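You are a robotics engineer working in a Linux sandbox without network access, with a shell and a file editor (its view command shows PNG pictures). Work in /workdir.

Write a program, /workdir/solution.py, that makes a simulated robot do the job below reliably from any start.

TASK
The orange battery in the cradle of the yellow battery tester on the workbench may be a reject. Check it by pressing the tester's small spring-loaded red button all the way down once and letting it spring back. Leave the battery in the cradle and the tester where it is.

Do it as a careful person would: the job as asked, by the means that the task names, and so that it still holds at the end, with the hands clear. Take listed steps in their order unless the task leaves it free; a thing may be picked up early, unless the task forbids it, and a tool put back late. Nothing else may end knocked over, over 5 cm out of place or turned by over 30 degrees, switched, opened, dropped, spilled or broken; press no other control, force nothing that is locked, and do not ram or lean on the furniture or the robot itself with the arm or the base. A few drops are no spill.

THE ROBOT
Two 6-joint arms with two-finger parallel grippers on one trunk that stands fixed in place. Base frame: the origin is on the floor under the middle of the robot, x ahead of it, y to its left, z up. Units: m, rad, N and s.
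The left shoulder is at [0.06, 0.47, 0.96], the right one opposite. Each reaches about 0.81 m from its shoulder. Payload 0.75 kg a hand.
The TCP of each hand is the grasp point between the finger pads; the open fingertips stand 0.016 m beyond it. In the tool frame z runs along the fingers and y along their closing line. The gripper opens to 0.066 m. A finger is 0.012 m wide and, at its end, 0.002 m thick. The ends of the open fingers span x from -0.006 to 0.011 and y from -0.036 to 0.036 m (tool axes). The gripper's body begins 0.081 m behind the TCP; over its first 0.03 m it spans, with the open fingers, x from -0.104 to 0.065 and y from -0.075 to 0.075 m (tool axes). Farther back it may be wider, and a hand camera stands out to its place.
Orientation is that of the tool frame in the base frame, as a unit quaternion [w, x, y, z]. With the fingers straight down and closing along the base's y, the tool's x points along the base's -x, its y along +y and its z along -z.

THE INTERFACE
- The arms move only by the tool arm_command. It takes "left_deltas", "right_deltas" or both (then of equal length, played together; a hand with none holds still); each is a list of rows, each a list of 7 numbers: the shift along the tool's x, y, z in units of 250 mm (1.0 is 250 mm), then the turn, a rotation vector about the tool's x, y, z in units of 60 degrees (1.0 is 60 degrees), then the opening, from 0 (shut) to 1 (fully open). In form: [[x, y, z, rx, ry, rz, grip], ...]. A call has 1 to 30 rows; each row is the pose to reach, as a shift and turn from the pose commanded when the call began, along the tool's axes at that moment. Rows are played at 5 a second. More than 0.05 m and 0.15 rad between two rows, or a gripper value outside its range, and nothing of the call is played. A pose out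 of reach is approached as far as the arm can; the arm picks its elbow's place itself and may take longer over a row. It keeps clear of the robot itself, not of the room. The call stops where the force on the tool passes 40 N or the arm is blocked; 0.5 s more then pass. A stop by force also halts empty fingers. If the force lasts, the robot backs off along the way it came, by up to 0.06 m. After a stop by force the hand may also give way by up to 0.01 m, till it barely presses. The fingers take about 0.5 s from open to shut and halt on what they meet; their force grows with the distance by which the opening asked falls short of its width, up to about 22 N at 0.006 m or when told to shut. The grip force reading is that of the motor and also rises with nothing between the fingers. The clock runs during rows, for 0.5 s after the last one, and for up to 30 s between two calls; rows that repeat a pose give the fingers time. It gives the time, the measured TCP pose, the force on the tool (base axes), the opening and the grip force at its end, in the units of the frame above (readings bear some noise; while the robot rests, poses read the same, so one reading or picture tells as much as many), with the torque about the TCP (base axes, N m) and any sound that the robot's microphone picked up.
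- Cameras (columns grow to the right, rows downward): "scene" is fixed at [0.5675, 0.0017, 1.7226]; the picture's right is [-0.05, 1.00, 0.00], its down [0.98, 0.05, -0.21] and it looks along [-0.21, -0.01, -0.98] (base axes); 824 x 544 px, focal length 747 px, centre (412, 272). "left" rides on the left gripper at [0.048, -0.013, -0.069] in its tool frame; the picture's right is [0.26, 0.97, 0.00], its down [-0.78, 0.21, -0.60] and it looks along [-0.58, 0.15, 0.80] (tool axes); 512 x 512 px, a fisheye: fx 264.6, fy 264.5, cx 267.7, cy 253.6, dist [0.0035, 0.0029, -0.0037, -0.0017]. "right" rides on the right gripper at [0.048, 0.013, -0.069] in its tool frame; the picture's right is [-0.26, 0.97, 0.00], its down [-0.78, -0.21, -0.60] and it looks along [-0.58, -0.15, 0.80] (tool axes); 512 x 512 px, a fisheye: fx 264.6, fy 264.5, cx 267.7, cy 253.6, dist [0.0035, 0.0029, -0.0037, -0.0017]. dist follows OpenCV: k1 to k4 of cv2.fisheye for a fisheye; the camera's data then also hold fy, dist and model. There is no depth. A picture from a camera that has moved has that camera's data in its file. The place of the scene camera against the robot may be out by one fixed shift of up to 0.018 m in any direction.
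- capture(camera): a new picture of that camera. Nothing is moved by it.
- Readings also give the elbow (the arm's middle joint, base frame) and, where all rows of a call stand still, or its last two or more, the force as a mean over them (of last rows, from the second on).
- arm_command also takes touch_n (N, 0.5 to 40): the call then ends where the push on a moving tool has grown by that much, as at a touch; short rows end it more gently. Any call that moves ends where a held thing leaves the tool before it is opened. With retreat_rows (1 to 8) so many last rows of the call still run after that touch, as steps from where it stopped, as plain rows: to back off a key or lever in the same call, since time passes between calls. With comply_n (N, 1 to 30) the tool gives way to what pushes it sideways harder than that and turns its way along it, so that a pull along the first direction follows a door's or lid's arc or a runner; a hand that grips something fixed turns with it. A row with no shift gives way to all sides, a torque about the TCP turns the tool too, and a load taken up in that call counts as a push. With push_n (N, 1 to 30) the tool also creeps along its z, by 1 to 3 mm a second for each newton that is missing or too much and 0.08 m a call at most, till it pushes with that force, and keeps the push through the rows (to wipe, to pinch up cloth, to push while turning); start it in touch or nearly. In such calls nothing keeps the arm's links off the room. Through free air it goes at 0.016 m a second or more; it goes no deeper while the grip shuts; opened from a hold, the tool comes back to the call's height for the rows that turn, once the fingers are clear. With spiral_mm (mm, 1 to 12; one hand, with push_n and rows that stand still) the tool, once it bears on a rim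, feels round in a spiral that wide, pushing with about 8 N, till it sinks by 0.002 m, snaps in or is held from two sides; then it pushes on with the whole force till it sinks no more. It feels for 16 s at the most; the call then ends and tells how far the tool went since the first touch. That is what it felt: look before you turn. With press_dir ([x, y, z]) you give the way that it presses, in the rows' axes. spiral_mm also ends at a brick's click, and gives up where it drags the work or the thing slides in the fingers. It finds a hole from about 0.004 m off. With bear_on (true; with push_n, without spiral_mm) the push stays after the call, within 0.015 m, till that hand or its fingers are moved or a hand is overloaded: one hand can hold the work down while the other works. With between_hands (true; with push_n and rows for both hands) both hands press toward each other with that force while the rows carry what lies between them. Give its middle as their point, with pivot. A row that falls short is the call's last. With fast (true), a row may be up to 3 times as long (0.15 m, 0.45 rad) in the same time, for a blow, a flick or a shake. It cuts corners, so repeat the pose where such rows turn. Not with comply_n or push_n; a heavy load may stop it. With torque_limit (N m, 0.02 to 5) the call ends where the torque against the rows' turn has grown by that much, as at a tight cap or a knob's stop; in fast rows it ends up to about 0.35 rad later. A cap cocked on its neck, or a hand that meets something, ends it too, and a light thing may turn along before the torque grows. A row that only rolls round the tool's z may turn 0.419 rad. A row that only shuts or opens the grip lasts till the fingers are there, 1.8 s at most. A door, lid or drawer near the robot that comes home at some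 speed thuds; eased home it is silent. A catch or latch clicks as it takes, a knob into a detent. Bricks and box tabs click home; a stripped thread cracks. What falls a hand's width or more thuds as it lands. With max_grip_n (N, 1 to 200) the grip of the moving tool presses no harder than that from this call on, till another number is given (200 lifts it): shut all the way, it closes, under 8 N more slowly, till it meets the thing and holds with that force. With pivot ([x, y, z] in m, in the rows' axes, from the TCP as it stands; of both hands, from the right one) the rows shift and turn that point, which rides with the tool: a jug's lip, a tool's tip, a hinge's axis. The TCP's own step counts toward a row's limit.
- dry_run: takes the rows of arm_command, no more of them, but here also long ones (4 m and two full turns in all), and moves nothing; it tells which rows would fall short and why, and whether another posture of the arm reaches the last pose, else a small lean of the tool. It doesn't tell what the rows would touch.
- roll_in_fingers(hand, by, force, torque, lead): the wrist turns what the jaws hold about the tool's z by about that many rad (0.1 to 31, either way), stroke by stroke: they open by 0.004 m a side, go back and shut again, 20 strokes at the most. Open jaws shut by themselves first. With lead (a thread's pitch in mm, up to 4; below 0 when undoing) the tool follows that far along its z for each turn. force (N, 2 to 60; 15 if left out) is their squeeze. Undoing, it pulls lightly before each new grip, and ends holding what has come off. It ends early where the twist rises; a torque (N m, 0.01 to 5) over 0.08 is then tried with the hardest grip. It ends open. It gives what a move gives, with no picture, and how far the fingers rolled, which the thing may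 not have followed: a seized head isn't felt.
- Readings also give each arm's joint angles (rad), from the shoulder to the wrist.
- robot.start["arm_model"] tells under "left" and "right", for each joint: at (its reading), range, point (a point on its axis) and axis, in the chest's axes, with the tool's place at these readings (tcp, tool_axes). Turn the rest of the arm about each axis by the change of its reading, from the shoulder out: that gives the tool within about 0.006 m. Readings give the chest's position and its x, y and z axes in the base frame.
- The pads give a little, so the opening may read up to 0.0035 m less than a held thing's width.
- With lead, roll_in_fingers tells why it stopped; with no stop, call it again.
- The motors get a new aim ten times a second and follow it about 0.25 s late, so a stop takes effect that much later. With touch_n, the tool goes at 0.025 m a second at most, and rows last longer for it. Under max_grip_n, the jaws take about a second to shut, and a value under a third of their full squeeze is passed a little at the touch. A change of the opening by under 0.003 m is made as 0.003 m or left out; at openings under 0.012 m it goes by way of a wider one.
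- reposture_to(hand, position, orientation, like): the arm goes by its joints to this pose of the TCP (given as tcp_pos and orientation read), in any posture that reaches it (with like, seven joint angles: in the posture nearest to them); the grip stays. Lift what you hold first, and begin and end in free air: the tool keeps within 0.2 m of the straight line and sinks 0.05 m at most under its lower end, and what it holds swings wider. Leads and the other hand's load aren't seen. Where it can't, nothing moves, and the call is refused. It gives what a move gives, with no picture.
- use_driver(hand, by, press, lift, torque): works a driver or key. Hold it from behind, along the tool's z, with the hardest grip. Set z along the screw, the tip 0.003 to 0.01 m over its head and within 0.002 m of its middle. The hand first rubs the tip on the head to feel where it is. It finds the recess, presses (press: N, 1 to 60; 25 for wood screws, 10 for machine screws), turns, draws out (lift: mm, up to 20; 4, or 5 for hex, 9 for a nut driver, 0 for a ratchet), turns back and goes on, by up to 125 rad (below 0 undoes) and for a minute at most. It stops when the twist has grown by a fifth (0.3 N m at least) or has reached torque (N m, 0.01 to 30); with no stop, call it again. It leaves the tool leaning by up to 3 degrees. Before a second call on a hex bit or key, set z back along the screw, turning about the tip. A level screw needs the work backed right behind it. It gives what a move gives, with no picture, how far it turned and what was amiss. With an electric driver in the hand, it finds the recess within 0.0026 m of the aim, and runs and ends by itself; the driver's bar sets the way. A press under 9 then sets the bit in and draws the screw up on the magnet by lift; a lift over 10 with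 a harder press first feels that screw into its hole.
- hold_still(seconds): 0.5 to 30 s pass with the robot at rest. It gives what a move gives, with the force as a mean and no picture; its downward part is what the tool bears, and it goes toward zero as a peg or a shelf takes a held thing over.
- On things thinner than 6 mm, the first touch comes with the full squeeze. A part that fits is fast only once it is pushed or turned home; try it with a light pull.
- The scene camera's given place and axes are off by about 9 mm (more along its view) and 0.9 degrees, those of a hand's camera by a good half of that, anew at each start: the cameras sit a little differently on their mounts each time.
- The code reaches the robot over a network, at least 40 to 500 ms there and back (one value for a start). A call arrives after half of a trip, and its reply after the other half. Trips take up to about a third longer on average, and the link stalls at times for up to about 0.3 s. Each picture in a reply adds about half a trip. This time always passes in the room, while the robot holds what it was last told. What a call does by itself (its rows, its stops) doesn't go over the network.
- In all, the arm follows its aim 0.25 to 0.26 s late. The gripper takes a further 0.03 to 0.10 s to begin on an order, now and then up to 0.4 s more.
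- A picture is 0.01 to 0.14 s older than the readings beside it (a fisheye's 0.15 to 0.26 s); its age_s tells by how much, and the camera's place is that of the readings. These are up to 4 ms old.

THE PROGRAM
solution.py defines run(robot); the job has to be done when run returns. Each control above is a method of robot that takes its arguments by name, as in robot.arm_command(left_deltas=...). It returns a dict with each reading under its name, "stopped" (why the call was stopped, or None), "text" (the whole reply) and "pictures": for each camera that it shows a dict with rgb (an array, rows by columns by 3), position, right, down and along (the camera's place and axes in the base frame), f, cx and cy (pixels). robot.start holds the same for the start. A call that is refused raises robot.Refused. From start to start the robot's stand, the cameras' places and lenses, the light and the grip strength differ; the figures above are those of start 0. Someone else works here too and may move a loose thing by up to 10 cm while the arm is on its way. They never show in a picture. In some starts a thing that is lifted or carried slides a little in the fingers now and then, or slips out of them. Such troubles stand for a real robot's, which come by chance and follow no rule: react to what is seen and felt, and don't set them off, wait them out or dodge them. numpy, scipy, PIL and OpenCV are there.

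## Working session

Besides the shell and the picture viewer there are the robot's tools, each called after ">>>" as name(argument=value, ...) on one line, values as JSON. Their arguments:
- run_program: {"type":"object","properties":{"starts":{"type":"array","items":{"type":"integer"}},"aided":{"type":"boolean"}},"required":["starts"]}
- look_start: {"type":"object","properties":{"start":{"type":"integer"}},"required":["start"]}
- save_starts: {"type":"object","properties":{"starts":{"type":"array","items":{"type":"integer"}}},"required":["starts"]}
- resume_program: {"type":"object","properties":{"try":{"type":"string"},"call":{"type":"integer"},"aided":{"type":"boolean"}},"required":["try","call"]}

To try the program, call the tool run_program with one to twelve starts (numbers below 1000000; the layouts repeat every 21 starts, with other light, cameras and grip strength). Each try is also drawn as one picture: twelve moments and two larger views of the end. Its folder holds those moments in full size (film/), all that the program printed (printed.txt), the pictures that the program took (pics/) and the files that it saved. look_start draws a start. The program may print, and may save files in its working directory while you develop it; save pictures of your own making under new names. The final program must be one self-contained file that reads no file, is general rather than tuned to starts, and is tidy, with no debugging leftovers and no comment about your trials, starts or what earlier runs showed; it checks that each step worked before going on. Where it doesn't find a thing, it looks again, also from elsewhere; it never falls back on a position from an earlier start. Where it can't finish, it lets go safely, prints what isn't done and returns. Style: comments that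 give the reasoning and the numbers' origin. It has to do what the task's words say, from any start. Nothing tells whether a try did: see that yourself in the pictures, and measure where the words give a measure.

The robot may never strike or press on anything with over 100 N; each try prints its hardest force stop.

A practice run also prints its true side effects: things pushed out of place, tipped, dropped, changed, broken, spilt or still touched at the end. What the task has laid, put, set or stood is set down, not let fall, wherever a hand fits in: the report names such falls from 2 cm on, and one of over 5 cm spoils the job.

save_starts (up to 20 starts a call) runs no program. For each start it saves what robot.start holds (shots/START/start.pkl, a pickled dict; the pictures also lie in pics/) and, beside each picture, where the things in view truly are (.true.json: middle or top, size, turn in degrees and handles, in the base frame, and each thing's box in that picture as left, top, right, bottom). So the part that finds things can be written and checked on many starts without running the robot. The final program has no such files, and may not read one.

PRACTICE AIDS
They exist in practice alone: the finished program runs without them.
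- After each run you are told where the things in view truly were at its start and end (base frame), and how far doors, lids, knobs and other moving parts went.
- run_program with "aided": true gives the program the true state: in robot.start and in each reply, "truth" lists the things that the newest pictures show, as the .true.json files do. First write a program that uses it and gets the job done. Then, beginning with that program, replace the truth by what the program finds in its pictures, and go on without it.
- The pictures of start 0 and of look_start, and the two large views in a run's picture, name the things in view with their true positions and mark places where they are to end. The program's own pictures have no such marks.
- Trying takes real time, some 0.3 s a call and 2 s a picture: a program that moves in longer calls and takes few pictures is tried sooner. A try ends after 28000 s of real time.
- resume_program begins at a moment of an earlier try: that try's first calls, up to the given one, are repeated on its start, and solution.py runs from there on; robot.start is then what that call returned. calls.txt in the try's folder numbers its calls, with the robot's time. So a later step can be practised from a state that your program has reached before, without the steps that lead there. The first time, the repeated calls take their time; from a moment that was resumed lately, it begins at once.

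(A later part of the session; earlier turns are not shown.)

View /workdir/runs/010_start205/film.png

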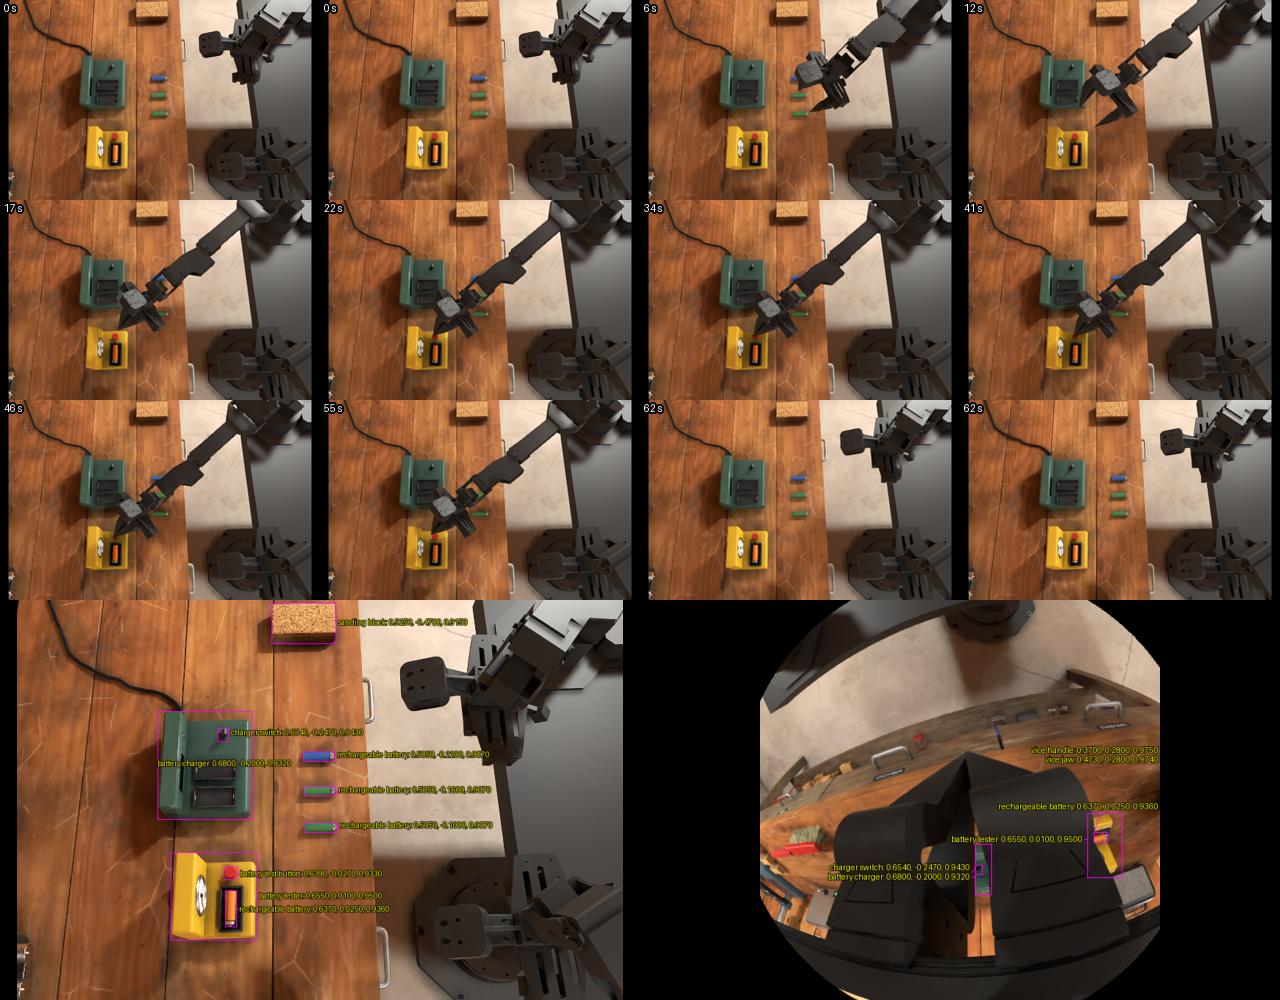

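View /workdir/runs/010_start210/film.png

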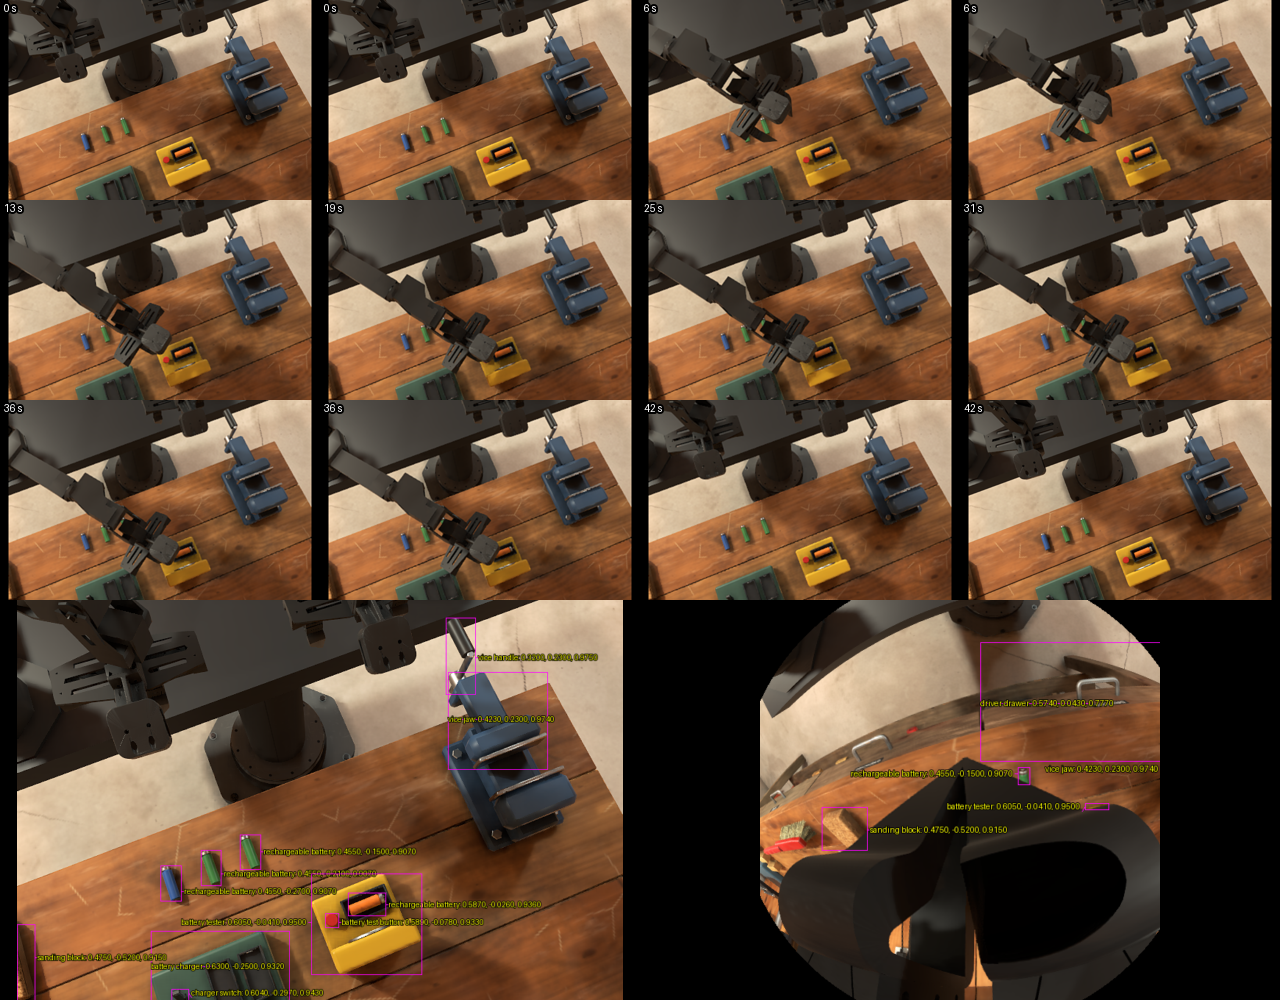

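>>> run_program(starts=[4101,15237,28364,77015,130442,250871,333339,471206,590013,688884,812550,999001])

```text
start 4101: the program ran to its end; ended at 50 s after 45 calls; force stops 0; side effects: none; picture: runs/011_start4101/film.png
truly, at the start (base frame, m): battery test button middle [0.589, -0.077, 0.933], slid to -0.0 (shut 0.0, open 0.005); vice handle middle [0.32, 0.23, 0.975], turned to 0.0 degrees (shut 0.0, open 360.0); rechargeable battery middle [0.455, -0.15, 0.907], turned -180.0 degrees; rechargeable battery middle [0.455, -0.21, 0.907], turned -180.0 degrees; vice jaw middle [0.423, 0.23, 0.974], slid to 0.0 (shut 0.0, open 0.043); rechargeable battery middle [0.455, -0.27, 0.907], turned -180.0 degrees; rechargeable battery middle [0.587, -0.025, 0.936], turned 90.0 degrees; charger switch middle [0.604, -0.297, 0.943], turned to -0.0 degrees (shut 0.0, open 50.0); battery tester middle [0.605, -0.04, 0.95], turned -90.0 degrees; battery charger middle [0.63, -0.25, 0.932], turned -90.0 degrees; sanding block middle [0.475, -0.52, 0.915], turned -180.0 degrees; driver drawer middle [0.574, 0.043, 0.777], slid to 0.0 (shut 0.0, open 0.33)
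truly, at the end (base frame, m): battery test button middle [0.588, -0.078, 0.933], slid to -0.0 (shut 0.0, open 0.005); vice handle middle [0.32, 0.23, 0.975], turned to 0.0 degrees (shut 0.0, open 360.0); rechargeable battery middle [0.455, -0.15, 0.907], turned -180.0 degrees; rechargeable battery middle [0.455, -0.21, 0.907], turned -180.0 degrees; vice jaw middle [0.423, 0.23, 0.974], slid to 0.0 (shut 0.0, open 0.043); rechargeable battery middle [0.455, -0.27, 0.907], turned -180.0 degrees; rechargeable battery middle [0.586, -0.026, 0.936], turned 90.0 degrees; charger switch middle [0.604, -0.297, 0.943], turned to -0.0 degrees (shut 0.0, open 50.0); battery tester middle [0.604, -0.041, 0.95], turned -90.0 degrees; battery charger middle [0.63, -0.25, 0.932], turned -90.0 degrees; sanding block middle [0.475, -0.52, 0.915], turned -180.0 degrees; driver drawer middle [0.574, 0.043, 0.777], slid to 0.0 (shut 0.0, open 0.33)
truly, parts that move: battery test button slides from 0 (shut) to 5 (open) mm: -0 at the start, -0 to 5 on the way, -0 at the end; vice handle turns from 0 (shut) to 360 (open) degrees: 0 at the start, 0 to 0 on the way, 0 at the end; vice jaw slides from 0 (shut) to 43 (open) mm: 0 at the start, 0 to 0 on the way, 0 at the end; charger switch turns from 0 (shut) to 50 (open) degrees: -0 at the start, -0 to -0 on the way, -0 at the end; driver drawer slides from 0 (shut) to 330 (open) mm: 0 at the start, 0 to 0 on the way, 0 at the end; wrench drawer slides from 0 (shut) to 330 (open) mm: 0 at the start, 0 to 0 on the way, 0 at the end; radio tuning knob turns from 0 (shut) to 270 (open) degrees: 0 at the start, 0 to 0 on the way, 0 at the end; radio volume knob turns from 0 (shut) to 270 (open) degrees: 0 at the start, 0 to 0 on the way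, 0 at the end
Done: the button went down to its stop once and sprang back.

start 15237: the program ran to its end; ended at 55 s after 43 calls; force stops 0; side effects: none; picture: runs/011_start15237/film.png
truly, at the start (base frame, m): battery test button middle [0.589, -0.077, 0.933], slid to -0.0 (shut 0.0, open 0.005); vice handle middle [0.32, 0.23, 0.975], turned to 0.0 degrees (shut 0.0, open 360.0); rechargeable battery middle [0.455, -0.15, 0.907], turned -180.0 degrees; rechargeable battery middle [0.455, -0.21, 0.907], turned -180.0 degrees; vice jaw middle [0.423, 0.23, 0.974], slid to 0.0 (shut 0.0, open 0.043); rechargeable battery middle [0.455, -0.27, 0.907], turned -180.0 degrees; rechargeable battery middle [0.587, -0.025, 0.936], turned 90.0 degrees; charger switch middle [0.604, -0.297, 0.943], turned to -0.0 degrees (shut 0.0, open 50.0); battery tester middle [0.605, -0.04, 0.95], turned -90.0 degrees; battery charger middle [0.63, -0.25, 0.932], turned -90.0 degrees; driver drawer middle [0.574, 0.043, 0.777], slid to 0.0 (shut 0.0, open 0.33); sanding block middle [0.475, -0.52, 0.915], turned -180.0 degrees
truly, at the end (base frame, m): battery test button middle [0.589, -0.077, 0.933], slid to -0.0 (shut 0.0, open 0.005); vice handle middle [0.32, 0.23, 0.975], turned to 0.0 degrees (shut 0.0, open 360.0); rechargeable battery middle [0.455, -0.15, 0.907], turned -180.0 degrees; rechargeable battery middle [0.455, -0.21, 0.907], turned -180.0 degrees; vice jaw middle [0.423, 0.23, 0.974], slid to 0.0 (shut 0.0, open 0.043); rechargeable battery middle [0.455, -0.27, 0.907], turned -180.0 degrees; rechargeable battery middle [0.587, -0.025, 0.936], turned 90.0 degrees; battery tester middle [0.605, -0.04, 0.95], turned -90.0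 degrees; battery charger middle [0.63, -0.25, 0.932], turned -90.0 degrees; driver drawer middle [0.574, 0.043, 0.777], slid to 0.0 (shut 0.0, open 0.33); sanding block middle [0.475, -0.52, 0.915], turned -180.0 degrees
truly, parts that move: battery test button slides from 0 (shut) to 5 (open) mm: -0 at the start, -0 to 5 on the way, -0 at the end; vice handle turns from 0 (shut) to 360 (open) degrees: 0 at the start, 0 to 0 on the way, 0 at the end; vice jaw slides from 0 (shut) to 43 (open) mm: 0 at the start, 0 to 0 on the way, 0 at the end; charger switch turns from 0 (shut) to 50 (open) degrees: -0 at the start, -0 to -0 on the way, -0 at the end; driver drawer slides from 0 (shut) to 330 (open) mm: 0 at the start, 0 to 0 on the way, 0 at the end; wrench drawer slides from 0 (shut) to 330 (open) mm: 0 at the start, 0 to 0 on the way, 0 at the end; radio tuning knob turns from 0 (shut) to 270 (open) degrees: 0 at the start, 0 to 0 on the way, 0 at the end; radio volume knob turns from 0 (shut) to 270 (open) degrees: 0 at the start, 0 to 0 on the way, 0 at the end
Done: the button went down to its stop once and sprang back.

start 28364: the program ran to its end; ended at 46 s after 43 calls; force stops 0; side effects: none; picture: runs/011_start28364/film.png
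truly, at the start (base frame, m): battery test button middle [0.639, -0.027, 0.933], slid to -0.0 (shut 0.0, open 0.005); vice handle middle [0.37, 0.28, 0.975], turned to 0.0 degrees (shut 0.0, open 360.0); rechargeable battery middle [0.505, -0.1, 0.907], turned -180.0 degrees; vice jaw middle [0.473, 0.28, 0.974], slid to 0.0 (shut 0.0, open 0.043); rechargeable battery middle [0.505, -0.16, 0.907], turned -180.0 degrees; rechargeable battery middle [0.505, -0.22, 0.907], turned -180.0 degrees; rechargeable battery middle [0.637, 0.025, 0.936], turned 90.0 degrees; battery tester middle [0.655, 0.01, 0.95], turned -90.0 degrees; charger switch middle [0.654, -0.247, 0.943], turned to -0.0 degrees (shut 0.0, open 50.0)
truly, at the end (base frame, m): battery test button middle [0.639, -0.027, 0.933], slid to -0.0 (shut 0.0, open 0.005); vice handle middle [0.37, 0.28, 0.975], turned to 0.0 degrees (shut 0.0, open 360.0); rechargeable battery middle [0.505, -0.1, 0.907], turned -180.0 degrees; vice jaw middle [0.473, 0.28, 0.974], slid to 0.0 (shut 0.0, open 0.043); rechargeable battery middle [0.505, -0.16, 0.907], turned -180.0 degrees; rechargeable battery middle [0.505, -0.22, 0.907], turned -180.0 degrees; rechargeable battery middle [0.637, 0.025, 0.936], turned 90.0 degrees; battery tester middle [0.655, 0.01, 0.95], turned -90.0 degrees
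truly, parts that move: battery test button slides from 0 (shut) to 5 (open) mm: -0 at the start, -0 to 5 on the way, -0 at the end; vice handle turns from 0 (shut) to 360 (open) degrees: 0 at the start, 0 to 0 on the way, 0 at the end; vice jaw slides from 0 (shut) to 43 (open) mm: 0 at the start, 0 to 0 on the way, 0 at the end; charger switch turns from 0 (shut) to 50 (open) degrees: -0 at the start, -0 to -0 on the way, -0 at the end; driver drawer slides from 0 (shut) to 330 (open) mm: 0 at the start, 0 to 0 on the way, 0 at the end; wrench drawer slides from 0 (shut) to 330 (open) mm: 0 at the start, 0 to 0 on the way, 0 at the end; radio tuning knob turns from 0 (shut) to 270 (open) degrees: 0 at the start, 0 to 0 on the way, 0 at the end; radio volume knob turns from 0 (shut) to 270 (open) degrees: 0 at the start, 0 to 0 on the way, 0 at the end
Done: the button went down to its stop once and sprang back.

start 77015: the program ran to its end; ended at 47 s after 41 calls; force stops 0; side effects: none; picture: runs/011_start77015/film.png
truly, at the start (base frame, m): battery test button middle [0.639, -0.027, 0.933], slid to -0.0 (shut 0.0, open 0.005); vice handle middle [0.37, 0.28, 0.975], turned to 0.0 degrees (shut 0.0, open 360.0); vice jaw middle [0.473, 0.28, 0.974], slid to 0.0 (shut 0.0, open 0.043); rechargeable battery middle [0.505, -0.1, 0.907], turned -180.0 degrees; rechargeable battery middle [0.505, -0.16, 0.907], turned -180.0 degrees; rechargeable battery middle [0.505, -0.22, 0.907], turned -180.0 degrees; rechargeable battery middle [0.637, 0.025, 0.936], turned 90.0 degrees; battery tester middle [0.655, 0.01, 0.95], turned -90.0 degrees
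truly, at the end (base frame, m): battery test button middle [0.639, -0.027, 0.933], slid to -0.0 (shut 0.0, open 0.005); vice handle middle [0.37, 0.28, 0.975], turned to 0.0 degrees (shut 0.0, open 360.0); vice jaw middle [0.473, 0.28, 0.974], slid to 0.0 (shut 0.0, open 0.043); rechargeable battery middle [0.505, -0.1, 0.907], turned -180.0 degrees; rechargeable battery middle [0.505, -0.16, 0.907], turned -180.0 degrees; rechargeable battery middle [0.505, -0.22, 0.907], turned -180.0 degrees; rechargeable battery middle [0.637, 0.025, 0.936], turned 90.0 degrees; battery tester middle [0.655, 0.01, 0.95], turned -90.0 degrees
truly, parts that move: battery test button slides from 0 (shut) to 5 (open) mm: -0 at the start, -0 to 5 on the way, -0 at the end; vice handle turns from 0 (shut) to 360 (open) degrees: 0 at the start, 0 to 0 on the way, 0 at the end; vice jaw slides from 0 (shut) to 43 (open) mm: 0 at the start, 0 to 0 on the way, 0 at the end; charger switch turns from 0 (shut) to 50 (open) degrees: -0 at the start, -0 to -0 on the way, -0 at the end; driver drawer slides from 0 (shut) to 330 (open) mm: 0 at the start, 0 to 0 on the way, 0 at the end; radio tuning knob turns from 0 (shut) to 270 (open) degrees: 0 at the start, 0 to 0 on the way, 0 at the end; radio volume knob turns from 0 (shut) to 270 (open) degrees: 0 at the start, 0 to 0 on the way, 0 at the end; wrench drawer slides from 0 (shut) to 330 (open) mm: 0 at the start, 0 to 0 on the way, 0 at the end
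Done: the button went down to its stop once and sprang back.

start 130442: the program ran to its end; ended at 49 s after 41 calls; force stops 0; side effects: none; picture: runs/011_start130442/film.png
truly, at the start (base frame, m): battery test button middle [0.639, -0.027, 0.933], slid to -0.0 (shut 0.0, open 0.005); vice handle middle [0.37, 0.28, 0.975], turned to 0.0 degrees (shut 0.0, open 360.0); rechargeable battery middle [0.505, -0.16, 0.907], turned -180.0 degrees; rechargeable battery middle [0.505, -0.22, 0.907], turned -180.0 degrees; rechargeable battery middle [0.505, -0.1, 0.907], turned -180.0 degrees; vice jaw middle [0.473, 0.28, 0.974], slid to 0.0 (shut 0.0, open 0.043); charger switch middle [0.654, -0.247, 0.943], turned to -0.0 degrees (shut 0.0, open 50.0); rechargeable battery middle [0.637, 0.025, 0.936], turned 90.0 degrees; sanding block middle [0.525, -0.47, 0.915], turned -180.0 degrees; battery charger middle [0.68, -0.2, 0.932], turned -90.0 degrees; battery tester middle [0.655, 0.01, 0.95], turned -90.0 degrees
truly, at the end (base frame, m): battery test button middle [0.639, -0.027, 0.933], slid to -0.0 (shut 0.0, open 0.005); vice handle middle [0.37, 0.28, 0.975], turned to 0.0 degrees (shut 0.0, open 360.0); rechargeable battery middle [0.505, -0.16, 0.907], turned -180.0 degrees; rechargeable battery middle [0.505, -0.22, 0.907], turned -180.0 degrees; rechargeable battery middle [0.505, -0.1, 0.907], turned -180.0 degrees; vice jaw middle [0.473, 0.28, 0.974], slid to 0.0 (shut 0.0, open 0.043); charger switch middle [0.654, -0.247, 0.943], turned to -0.0 degrees (shut 0.0, open 50.0); rechargeable battery middle [0.637, 0.025, 0.936], turned 90.0 degrees; sanding block middle [0.525, -0.47, 0.915], turned -180.0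 degrees; battery charger middle [0.68, -0.2, 0.932], turned -90.0 degrees; battery tester middle [0.655, 0.01, 0.95], turned -90.0 degrees
truly, parts that move: battery test button slides from 0 (shut) to 5 (open) mm: -0 at the start, -0 to 5 on the way, -0 at the end; vice handle turns from 0 (shut) to 360 (open) degrees: 0 at the start, 0 to 0 on the way, 0 at the end; vice jaw slides from 0 (shut) to 43 (open) mm: 0 at the start, 0 to 0 on the way, 0 at the end; charger switch turns from 0 (shut) to 50 (open) degrees: -0 at the start, -0 to -0 on the way, -0 at the end; driver drawer slides from 0 (shut) to 330 (open) mm: 0 at the start, 0 to 0 on the way, 0 at the end; wrench drawer slides from 0 (shut) to 330 (open) mm: 0 at the start, 0 to 0 on the way, 0 at the end; radio tuning knob turns from 0 (shut) to 270 (open) degrees: 0 at the start, 0 to 0 on the way, 0 at the end; radio volume knob turns from 0 (shut) to 270 (open) degrees: 0 at the start, 0 to 0 on the way, 0 at the end
Done: the button went down to its stop once and sprang back.

start 250871: the program ran to its end; ended at 46 s after 41 calls; force stops 0; side effects: none; picture: runs/011_start250871/film.png
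truly, at the start (base frame, m): battery test button middle [0.639, -0.027, 0.933], slid to -0.0 (shut 0.0, open 0.005); vice handle middle [0.37, 0.28, 0.975], turned to 0.0 degrees (shut 0.0, open 360.0); vice jaw middle [0.473, 0.28, 0.974], slid to 0.0 (shut 0.0, open 0.043); rechargeable battery middle [0.505, -0.1, 0.907], turned -180.0 degrees; rechargeable battery middle [0.505, -0.16, 0.907], turned -180.0 degrees; rechargeable battery middle [0.505, -0.22, 0.907], turned -180.0 degrees; rechargeable battery middle [0.637, 0.025, 0.936], turned 90.0 degrees; battery tester middle [0.655, 0.01, 0.95], turned -90.0 degrees; charger switch middle [0.654, -0.247, 0.943], turned to -0.0 degrees (shut 0.0, open 50.0)
truly, at the end (base frame, m): battery test button middle [0.639, -0.027, 0.933], slid to -0.0 (shut 0.0, open 0.005); vice handle middle [0.37, 0.28, 0.975], turned to 0.0 degrees (shut 0.0, open 360.0); vice jaw middle [0.473, 0.28, 0.974], slid to 0.0 (shut 0.0, open 0.043); rechargeable battery middle [0.505, -0.1, 0.907], turned -180.0 degrees; rechargeable battery middle [0.505, -0.16, 0.907], turned -180.0 degrees; rechargeable battery middle [0.637, 0.025, 0.936], turned 90.0 degrees; battery tester middle [0.655, 0.01, 0.95], turned -90.0 degrees
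truly, parts that move: battery test button slides from 0 (shut) to 5 (open) mm: -0 at the start, -0 to 5 on the way, -0 at the end; vice handle turns from 0 (shut) to 360 (open) degrees: 0 at the start, 0 to 0 on the way, 0 at the end; vice jaw slides from 0 (shut) to 43 (open) mm: 0 at the start, 0 to 0 on the way, 0 at the end; charger switch turns from 0 (shut) to 50 (open) degrees: -0 at the start, -0 to -0 on the way, -0 at the end; driver drawer slides from 0 (shut) to 330 (open) mm: 0 at the start, 0 to 0 on the way, 0 at the end; wrench drawer slides from 0 (shut) to 330 (open) mm: 0 at the start, 0 to 0 on the way, 0 at the end; radio tuning knob turns from 0 (shut) to 270 (open) degrees: 0 at the start, 0 to 0 on the way, 0 at the end; radio volume knob turns from 0 (shut) to 270 (open) degrees: 0 at the start, 0 to 0 on the way, 0 at the end
Done: the button went down to its stop once and sprang back.

start 333339: the program ran to its end; ended at 48 s after 40 calls; force stops 0; side effects: none; picture: runs/011_start333339/film.png
truly, at the start (base frame, m): battery test button middle [0.589, -0.077, 0.933], slid to -0.0 (shut 0.0, open 0.005); vice handle middle [0.32, 0.23, 0.975], turned to 0.0 degrees (shut 0.0, open 360.0); vice jaw middle [0.423, 0.23, 0.974], slid to 0.0 (shut 0.0, open 0.043); rechargeable battery middle [0.455, -0.21, 0.907], turned -180.0 degrees; rechargeable battery middle [0.455, -0.15, 0.907], turned -180.0 degrees; rechargeable battery middle [0.455, -0.27, 0.907], turned -180.0 degrees; rechargeable battery middle [0.587, -0.025, 0.936], turned 90.0 degrees; charger switch middle [0.604, -0.297, 0.943], turned to -0.0 degrees (shut 0.0, open 50.0); battery tester middle [0.605, -0.04, 0.95], turned -90.0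 degrees; battery charger middle [0.63, -0.25, 0.932], turned -90.0 degrees; sanding block middle [0.475, -0.52, 0.915], turned -180.0 degrees; driver drawer middle [0.574, 0.043, 0.777], slid to 0.0 (shut 0.0, open 0.33)
truly, at the end (base frame, m): battery test button middle [0.588, -0.077, 0.933], slid to -0.0 (shut 0.0, open 0.005); vice handle middle [0.32, 0.23, 0.975], turned to 0.0 degrees (shut 0.0, open 360.0); vice jaw middle [0.423, 0.23, 0.974], slid to 0.0 (shut 0.0, open 0.043); rechargeable battery middle [0.455, -0.21, 0.907], turned -180.0 degrees; rechargeable battery middle [0.455, -0.15, 0.907], turned -180.0 degrees; rechargeable battery middle [0.455, -0.27, 0.907], turned -180.0 degrees; rechargeable battery middle [0.586, -0.025, 0.936], turned 90.0 degrees; charger switch middle [0.604, -0.297, 0.943], turned to -0.0 degrees (shut 0.0, open 50.0); battery tester middle [0.604, -0.04, 0.95], turned -90.0 degrees; battery charger middle [0.63, -0.25, 0.932], turned -90.0 degrees; sanding block middle [0.475, -0.52, 0.915], turned -180.0 degrees; driver drawer middle [0.574, 0.043, 0.777], slid to 0.0 (shut 0.0, open 0.33)
truly, parts that move: battery test button slides from 0 (shut) to 5 (open) mm: -0 at the start, -0 to 5 on the way, -0 at the end; vice handle turns from 0 (shut) to 360 (open) degrees: 0 at the start, 0 to 0 on the way, 0 at the end; vice jaw slides from 0 (shut) to 43 (open) mm: 0 at the start, 0 to 0 on the way, 0 at the end; charger switch turns from 0 (shut) to 50 (open) degrees: -0 at the start, -0 to -0 on the way, -0 at the end; driver drawer slides from 0 (shut) to 330 (open) mm: 0 at the start, 0 to 0 on the way, 0 at the end; wrench drawer slides from 0 (shut) to 330 (open) mm: 0 at the start, 0 to 0 on the way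, 0 at the end; radio tuning knob turns from 0 (shut) to 270 (open) degrees: 0 at the start, 0 to 0 on the way, 0 at the end; radio volume knob turns from 0 (shut) to 270 (open) degrees: 0 at the start, 0 to 0 on the way, 0 at the end
Done: the button went down to its stop once and sprang back.

start 471206: the program ran to its end; ended at 58 s after 40 calls; force stops 0; side effects: none; picture: runs/011_start471206/film.png
truly, at the start (base frame, m): battery test button middle [0.639, -0.027, 0.933], slid to -0.0 (shut 0.0, open 0.005); vice handle middle [0.37, 0.28, 0.975], turned to 0.0 degrees (shut 0.0, open 360.0); vice jaw middle [0.473, 0.28, 0.974], slid to 0.0 (shut 0.0, open 0.043); rechargeable battery middle [0.505, -0.1, 0.907], turned -180.0 degrees; rechargeable battery middle [0.505, -0.16, 0.907], turned -180.0 degrees; rechargeable battery middle [0.505, -0.22, 0.907], turned -180.0 degrees; rechargeable battery middle [0.637, 0.025, 0.936], turned 90.0 degrees; battery tester middle [0.655, 0.01, 0.95], turned -90.0 degrees; charger switch middle [0.654, -0.247, 0.943], turned to -0.0 degrees (shut 0.0, open 50.0)
truly, at the end (base frame, m): battery test button middle [0.639, -0.027, 0.933], slid to -0.0 (shut 0.0, open 0.005); vice handle middle [0.37, 0.28, 0.975], turned to 0.0 degrees (shut 0.0, open 360.0); vice jaw middle [0.473, 0.28, 0.974], slid to 0.0 (shut 0.0, open 0.043); rechargeable battery middle [0.505, -0.1, 0.907], turned -180.0 degrees; rechargeable battery middle [0.505, -0.16, 0.907], turned -180.0 degrees; rechargeable battery middle [0.505, -0.22, 0.907], turned -180.0 degrees; rechargeable battery middle [0.637, 0.025, 0.936], turned 90.0 degrees; battery tester middle [0.655, 0.01, 0.95], turned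 -90.0 degrees; charger switch middle [0.654, -0.247, 0.943], turned to -0.0 degrees (shut 0.0, open 50.0)
truly, parts that move: battery test button slides from 0 (shut) to 5 (open) mm: -0 at the start, -0 to 5 on the way, -0 at the end; vice handle turns from 0 (shut) to 360 (open) degrees: 0 at the start, 0 to 0 on the way, 0 at the end; vice jaw slides from 0 (shut) to 43 (open) mm: 0 at the start, 0 to 0 on the way, 0 at the end; charger switch turns from 0 (shut) to 50 (open) degrees: -0 at the start, -0 to -0 on the way, -0 at the end; driver drawer slides from 0 (shut) to 330 (open) mm: 0 at the start, 0 to 0 on the way, 0 at the end; wrench drawer slides from 0 (shut) to 330 (open) mm: 0 at the start, 0 to 0 on the way, 0 at the end; radio tuning knob turns from 0 (shut) to 270 (open) degrees: 0 at the start, 0 to 0 on the way, 0 at the end; radio volume knob turns from 0 (shut) to 270 (open) degrees: 0 at the start, 0 to 0 on the way, 0 at the end
Done: the button went down to its stop once and sprang back.

start 590013: the program ran to its end; ended at 54 s after 45 calls; force stops 0; side effects: none; picture: runs/011_start590013/film.png
truly, at the start (base frame, m): battery test button middle [0.639, -0.027, 0.933], slid to -0.0 (shut 0.0, open 0.005); vice handle middle [0.37, 0.28, 0.975], turned to 0.0 degrees (shut 0.0, open 360.0); vice jaw middle [0.473, 0.28, 0.974], slid to 0.0 (shut 0.0, open 0.043); rechargeable battery middle [0.505, -0.1, 0.907], turned -180.0 degrees; rechargeable battery middle [0.505, -0.16, 0.907], turned -180.0 degrees; rechargeable battery middle [0.505, -0.22, 0.907], turned -180.0 degrees; rechargeable battery middle [0.637, 0.025, 0.936], turned 90.0 degrees; battery tester middle [0.655, 0.01, 0.95],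 turned -90.0 degrees; charger switch middle [0.654, -0.247, 0.943], turned to -0.0 degrees (shut 0.0, open 50.0)
truly, at the end (base frame, m): battery test button middle [0.639, -0.027, 0.933], slid to -0.0 (shut 0.0, open 0.005); vice handle middle [0.37, 0.28, 0.975], turned to 0.0 degrees (shut 0.0, open 360.0); vice jaw middle [0.473, 0.28, 0.974], slid to 0.0 (shut 0.0, open 0.043); rechargeable battery middle [0.505, -0.1, 0.907], turned -180.0 degrees; rechargeable battery middle [0.505, -0.16, 0.907], turned -180.0 degrees; rechargeable battery middle [0.505, -0.22, 0.907], turned -180.0 degrees; rechargeable battery middle [0.637, 0.025, 0.936], turned 90.0 degrees; battery tester middle [0.655, 0.01, 0.95], turned -90.0 degrees
truly, parts that move: battery test button slides from 0 (shut) to 5 (open) mm: -0 at the start, -0 to 5 on the way, -0 at the end; vice handle turns from 0 (shut) to 360 (open) degrees: 0 at the start, 0 to 0 on the way, 0 at the end; vice jaw slides from 0 (shut) to 43 (open) mm: 0 at the start, 0 to 0 on the way, 0 at the end; charger switch turns from 0 (shut) to 50 (open) degrees: -0 at the start, -0 to -0 on the way, -0 at the end; driver drawer slides from 0 (shut) to 330 (open) mm: 0 at the start, 0 to 0 on the way, 0 at the end; wrench drawer slides from 0 (shut) to 330 (open) mm: 0 at the start, 0 to 0 on the way, 0 at the end; radio tuning knob turns from 0 (shut) to 270 (open) degrees: 0 at the start, 0 to 0 on the way, 0 at the end; radio volume knob turns from 0 (shut) to 270 (open) degrees: 0 at the start, 0 to 0 on the way, 0 at the end
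Done: the button went down to its stop once and sprang back.

start 688884: the program ran to its end; ended at 44 s after 44 calls; force stops 0; side effects: none; picture: runs/011_start688884/film.png
truly, at the start (base frame, m): battery test button middle [0.589, -0.077, 0.933], slid to -0.0 (shut 0.0, open 0.005); vice handle middle [0.32, 0.23, 0.975], turned to 0.0 degrees (shut 0.0, open 360.0); vice jaw middle [0.423, 0.23, 0.974], slid to 0.0 (shut 0.0, open 0.043); rechargeable battery middle [0.455, -0.21, 0.907], turned -180.0 degrees; rechargeable battery middle [0.455, -0.15, 0.907], turned -180.0 degrees; rechargeable battery middle [0.455, -0.27, 0.907], turned -180.0 degrees; charger switch middle [0.604, -0.297, 0.943], turned to -0.0 degrees (shut 0.0, open 50.0); rechargeable battery middle [0.587, -0.025, 0.936], turned 90.0 degrees; battery tester middle [0.605, -0.04, 0.95], turned -90.0 degrees; battery charger middle [0.63, -0.25, 0.932], turned -90.0 degrees; sanding block middle [0.475, -0.52, 0.915], turned -180.0 degrees; driver drawer middle [0.574, 0.043, 0.777], slid to 0.0 (shut 0.0, open 0.33)
truly, at the end (base frame, m): battery test button middle [0.589, -0.077, 0.933], slid to -0.0 (shut 0.0, open 0.005); vice handle middle [0.32, 0.23, 0.975], turned to 0.0 degrees (shut 0.0, open 360.0); vice jaw middle [0.423, 0.23, 0.974], slid to 0.0 (shut 0.0, open 0.043); rechargeable battery middle [0.455, -0.21, 0.907], turned -180.0 degrees; rechargeable battery middle [0.455, -0.15, 0.907], turned -180.0 degrees; rechargeable battery middle [0.455, -0.27, 0.907], turned -180.0 degrees; charger switch middle [0.604, -0.297, 0.943], turned to -0.0 degrees (shut 0.0, open 50.0); rechargeable battery middle [0.587, -0.025, 0.936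], turned 90.0 degrees; battery tester middle [0.605, -0.04, 0.95], turned -90.0 degrees; battery charger middle [0.63, -0.25, 0.932], turned -90.0 degrees; sanding block middle [0.475, -0.52, 0.915], turned -180.0 degrees; driver drawer middle [0.574, 0.043, 0.777], slid to 0.0 (shut 0.0, open 0.33)
truly, parts that move: battery test button slides from 0 (shut) to 5 (open) mm: -0 at the start, -0 to 5 on the way, -0 at the end; vice handle turns from 0 (shut) to 360 (open) degrees: 0 at the start, 0 to 0 on the way, 0 at the end; vice jaw slides from 0 (shut) to 43 (open) mm: 0 at the start, 0 to 0 on the way, 0 at the end; charger switch turns from 0 (shut) to 50 (open) degrees: -0 at the start, -0 to -0 on the way, -0 at the end; driver drawer slides from 0 (shut) to 330 (open) mm: 0 at the start, 0 to 0 on the way, 0 at the end; wrench drawer slides from 0 (shut) to 330 (open) mm: 0 at the start, 0 to 0 on the way, 0 at the end; radio tuning knob turns from 0 (shut) to 270 (open) degrees: 0 at the start, 0 to 0 on the way, 0 at the end; radio volume knob turns from 0 (shut) to 270 (open) degrees: 0 at the start, 0 to 0 on the way, 0 at the end
Done: the button went down to its stop once and sprang back.

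start 812550: the program ran to its end; ended at 55 s after 46 calls; force stops 0; side effects: none; picture: runs/011_start812550/film.png
truly, at the start (base frame, m): battery test button middle [0.639, -0.027, 0.933], slid to -0.0 (shut 0.0, open 0.005); vice handle middle [0.37, 0.28, 0.975], turned to 0.0 degrees (shut 0.0, open 360.0); vice jaw middle [0.473, 0.28, 0.974], slid to 0.0 (shut 0.0, open 0.043); rechargeable battery middle [0.505, -0.1, 0.907], turned -180.0 degrees; rechargeable battery middle [0.505, -0.16, 0.907], turned -180.0 degrees; rechargeable battery middle [0.505, -0.22, 0.907], turned -180.0 degrees; rechargeable battery middle [0.637, 0.025, 0.936], turned 90.0 degrees; battery tester middle [0.655, 0.01, 0.95], turned -90.0 degrees
truly, at the end (base frame, m): battery test button middle [0.639, -0.027, 0.933], slid to -0.0 (shut 0.0, open 0.005); vice handle middle [0.37, 0.28, 0.975], turned to 0.0 degrees (shut 0.0, open 360.0); vice jaw middle [0.473, 0.28, 0.974], slid to 0.0 (shut 0.0, open 0.043); rechargeable battery middle [0.505, -0.1, 0.907], turned -180.0 degrees; rechargeable battery middle [0.505, -0.16, 0.907], turned -180.0 degrees; rechargeable battery middle [0.505, -0.22, 0.907], turned -180.0 degrees; rechargeable battery middle [0.637, 0.025, 0.936], turned 90.0 degrees; battery tester middle [0.655, 0.01, 0.95], turned -90.0 degrees
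truly, parts that move: battery test button slides from 0 (shut) to 5 (open) mm: -0 at the start, -0 to 5 on the way, -0 at the end; vice handle turns from 0 (shut) to 360 (open) degrees: 0 at the start, 0 to 0 on the way, 0 at the end; vice jaw slides from 0 (shut) to 43 (open) mm: 0 at the start, 0 to 0 on the way, 0 at the end; charger switch turns from 0 (shut) to 50 (open) degrees: -0 at the start, -0 to -0 on the way, -0 at the end; driver drawer slides from 0 (shut) to 330 (open) mm: 0 at the start, 0 to 0 on the way, 0 at the end; wrench drawer slides from 0 (shut) to 330 (open) mm: 0 at the start, 0 to 0 on the way, 0 at the end; radio tuning knob turns from 0 (shut) to 270 (open) degrees: 0 at the start, 0 to 0 on the way, 0 at the end; radio volume knob turns from 0 (shut) to 270 (open) degrees: 0 at the start, 0 to 0 on the way, 0 at the end
Done: the button went down to its stop once and sprang back.

start 999001: the program ran to its end; ended at 61 s after 43 calls; force stops 0; side effects: none; picture: runs/011_start999001/film.png
truly, at the start (base frame, m): battery test button middle [0.589, -0.027, 0.933], slid to -0.0 (shut 0.0, open 0.005); vice handle middle [0.32, 0.28, 0.975], turned to 0.0 degrees (shut 0.0, open 360.0); rechargeable battery middle [0.455, -0.16, 0.907], turned -180.0 degrees; rechargeable battery middle [0.455, -0.22, 0.907], turned -180.0 degrees; rechargeable battery middle [0.455, -0.1, 0.907], turned -180.0 degrees; vice jaw middle [0.423, 0.28, 0.974], slid to 0.0 (shut 0.0, open 0.043); charger switch middle [0.604, -0.247, 0.943], turned to -0.0 degrees (shut 0.0, open 50.0); battery charger middle [0.63, -0.2, 0.932], turned -90.0 degrees; rechargeable battery middle [0.587, 0.025, 0.936], turned 90.0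 degrees; sanding block middle [0.475, -0.47, 0.915], turned -180.0 degrees; battery tester middle [0.605, 0.01, 0.95], turned -90.0 degrees
truly, at the end (base frame, m): battery test button middle [0.589, -0.027, 0.933], slid to -0.0 (shut 0.0, open 0.005); vice handle middle [0.32, 0.28, 0.975], turned to 0.0 degrees (shut 0.0, open 360.0); rechargeable battery middle [0.455, -0.16, 0.907], turned -180.0 degrees; rechargeable battery middle [0.455, -0.22, 0.907], turned -180.0 degrees; rechargeable battery middle [0.455, -0.1, 0.907], turned -180.0 degrees; vice jaw middle [0.423, 0.28, 0.974], slid to 0.0 (shut 0.0, open 0.043); rechargeable battery middle [0.587, 0.025, 0.936], turned 90.0 degrees; battery charger middle [0.63, -0.2, 0.932], turned -90.0 degrees; sanding block middle [0.475, -0.47, 0.915], turned -180.0 degrees; battery tester middle [0.605, 0.01, 0.95], turned -90.0 degrees
truly, parts that move: battery test button slides from 0 (shut) to 5 (open) mm: -0 at the start, -0 to 5 on the way, -0 at the end; vice handle turns from 0 (shut) to 360 (open) degrees: 0 at the start, 0 to 0 on the way, 0 at the end; vice jaw slides from 0 (shut) to 43 (open) mm: 0 at the start, 0 to 0 on the way, 0 at the end; charger switch turns from 0 (shut) to 50 (open) degrees: -0 at the start, -0 to -0 on the way, -0 at the end; driver drawer slides from 0 (shut) to 330 (open) mm: 0 at the start, 0 to 0 on the way, 0 at the end; wrench drawer slides from 0 (shut) to 330 (open) mm: 0 at the start, 0 to 0 on the way, 0 at the end; radio tuning knob turns from 0 (shut) to 270 (open) degrees: 0 at the start, 0 to 0 on the way, 0 at the end; radio volume knob turns from 0 (shut) to 270 (open) degrees: 0 at the start, 0 to 0 on the way, 0 at the end
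Done: the button went down to its stop once and sprang back.
```

```bash
cd /workdir && md5sum core.py solution.py && python3 -m py_compile solution.py && echo compiles && grep -nic "truth\|pickle\|open(\|import os\|trial\|debug" solution.py; for d in runs/010_start* runs/011_start*; do cat $d/printed.txt; done | sort | uniq -c
```

```text
bfa084955adf1703becff3882bb0887b  core.py
bfa084955adf1703becff3882bb0887b  solution.py
compiles
0
     24 Done: the button went down to its stop once and sprang back.
```

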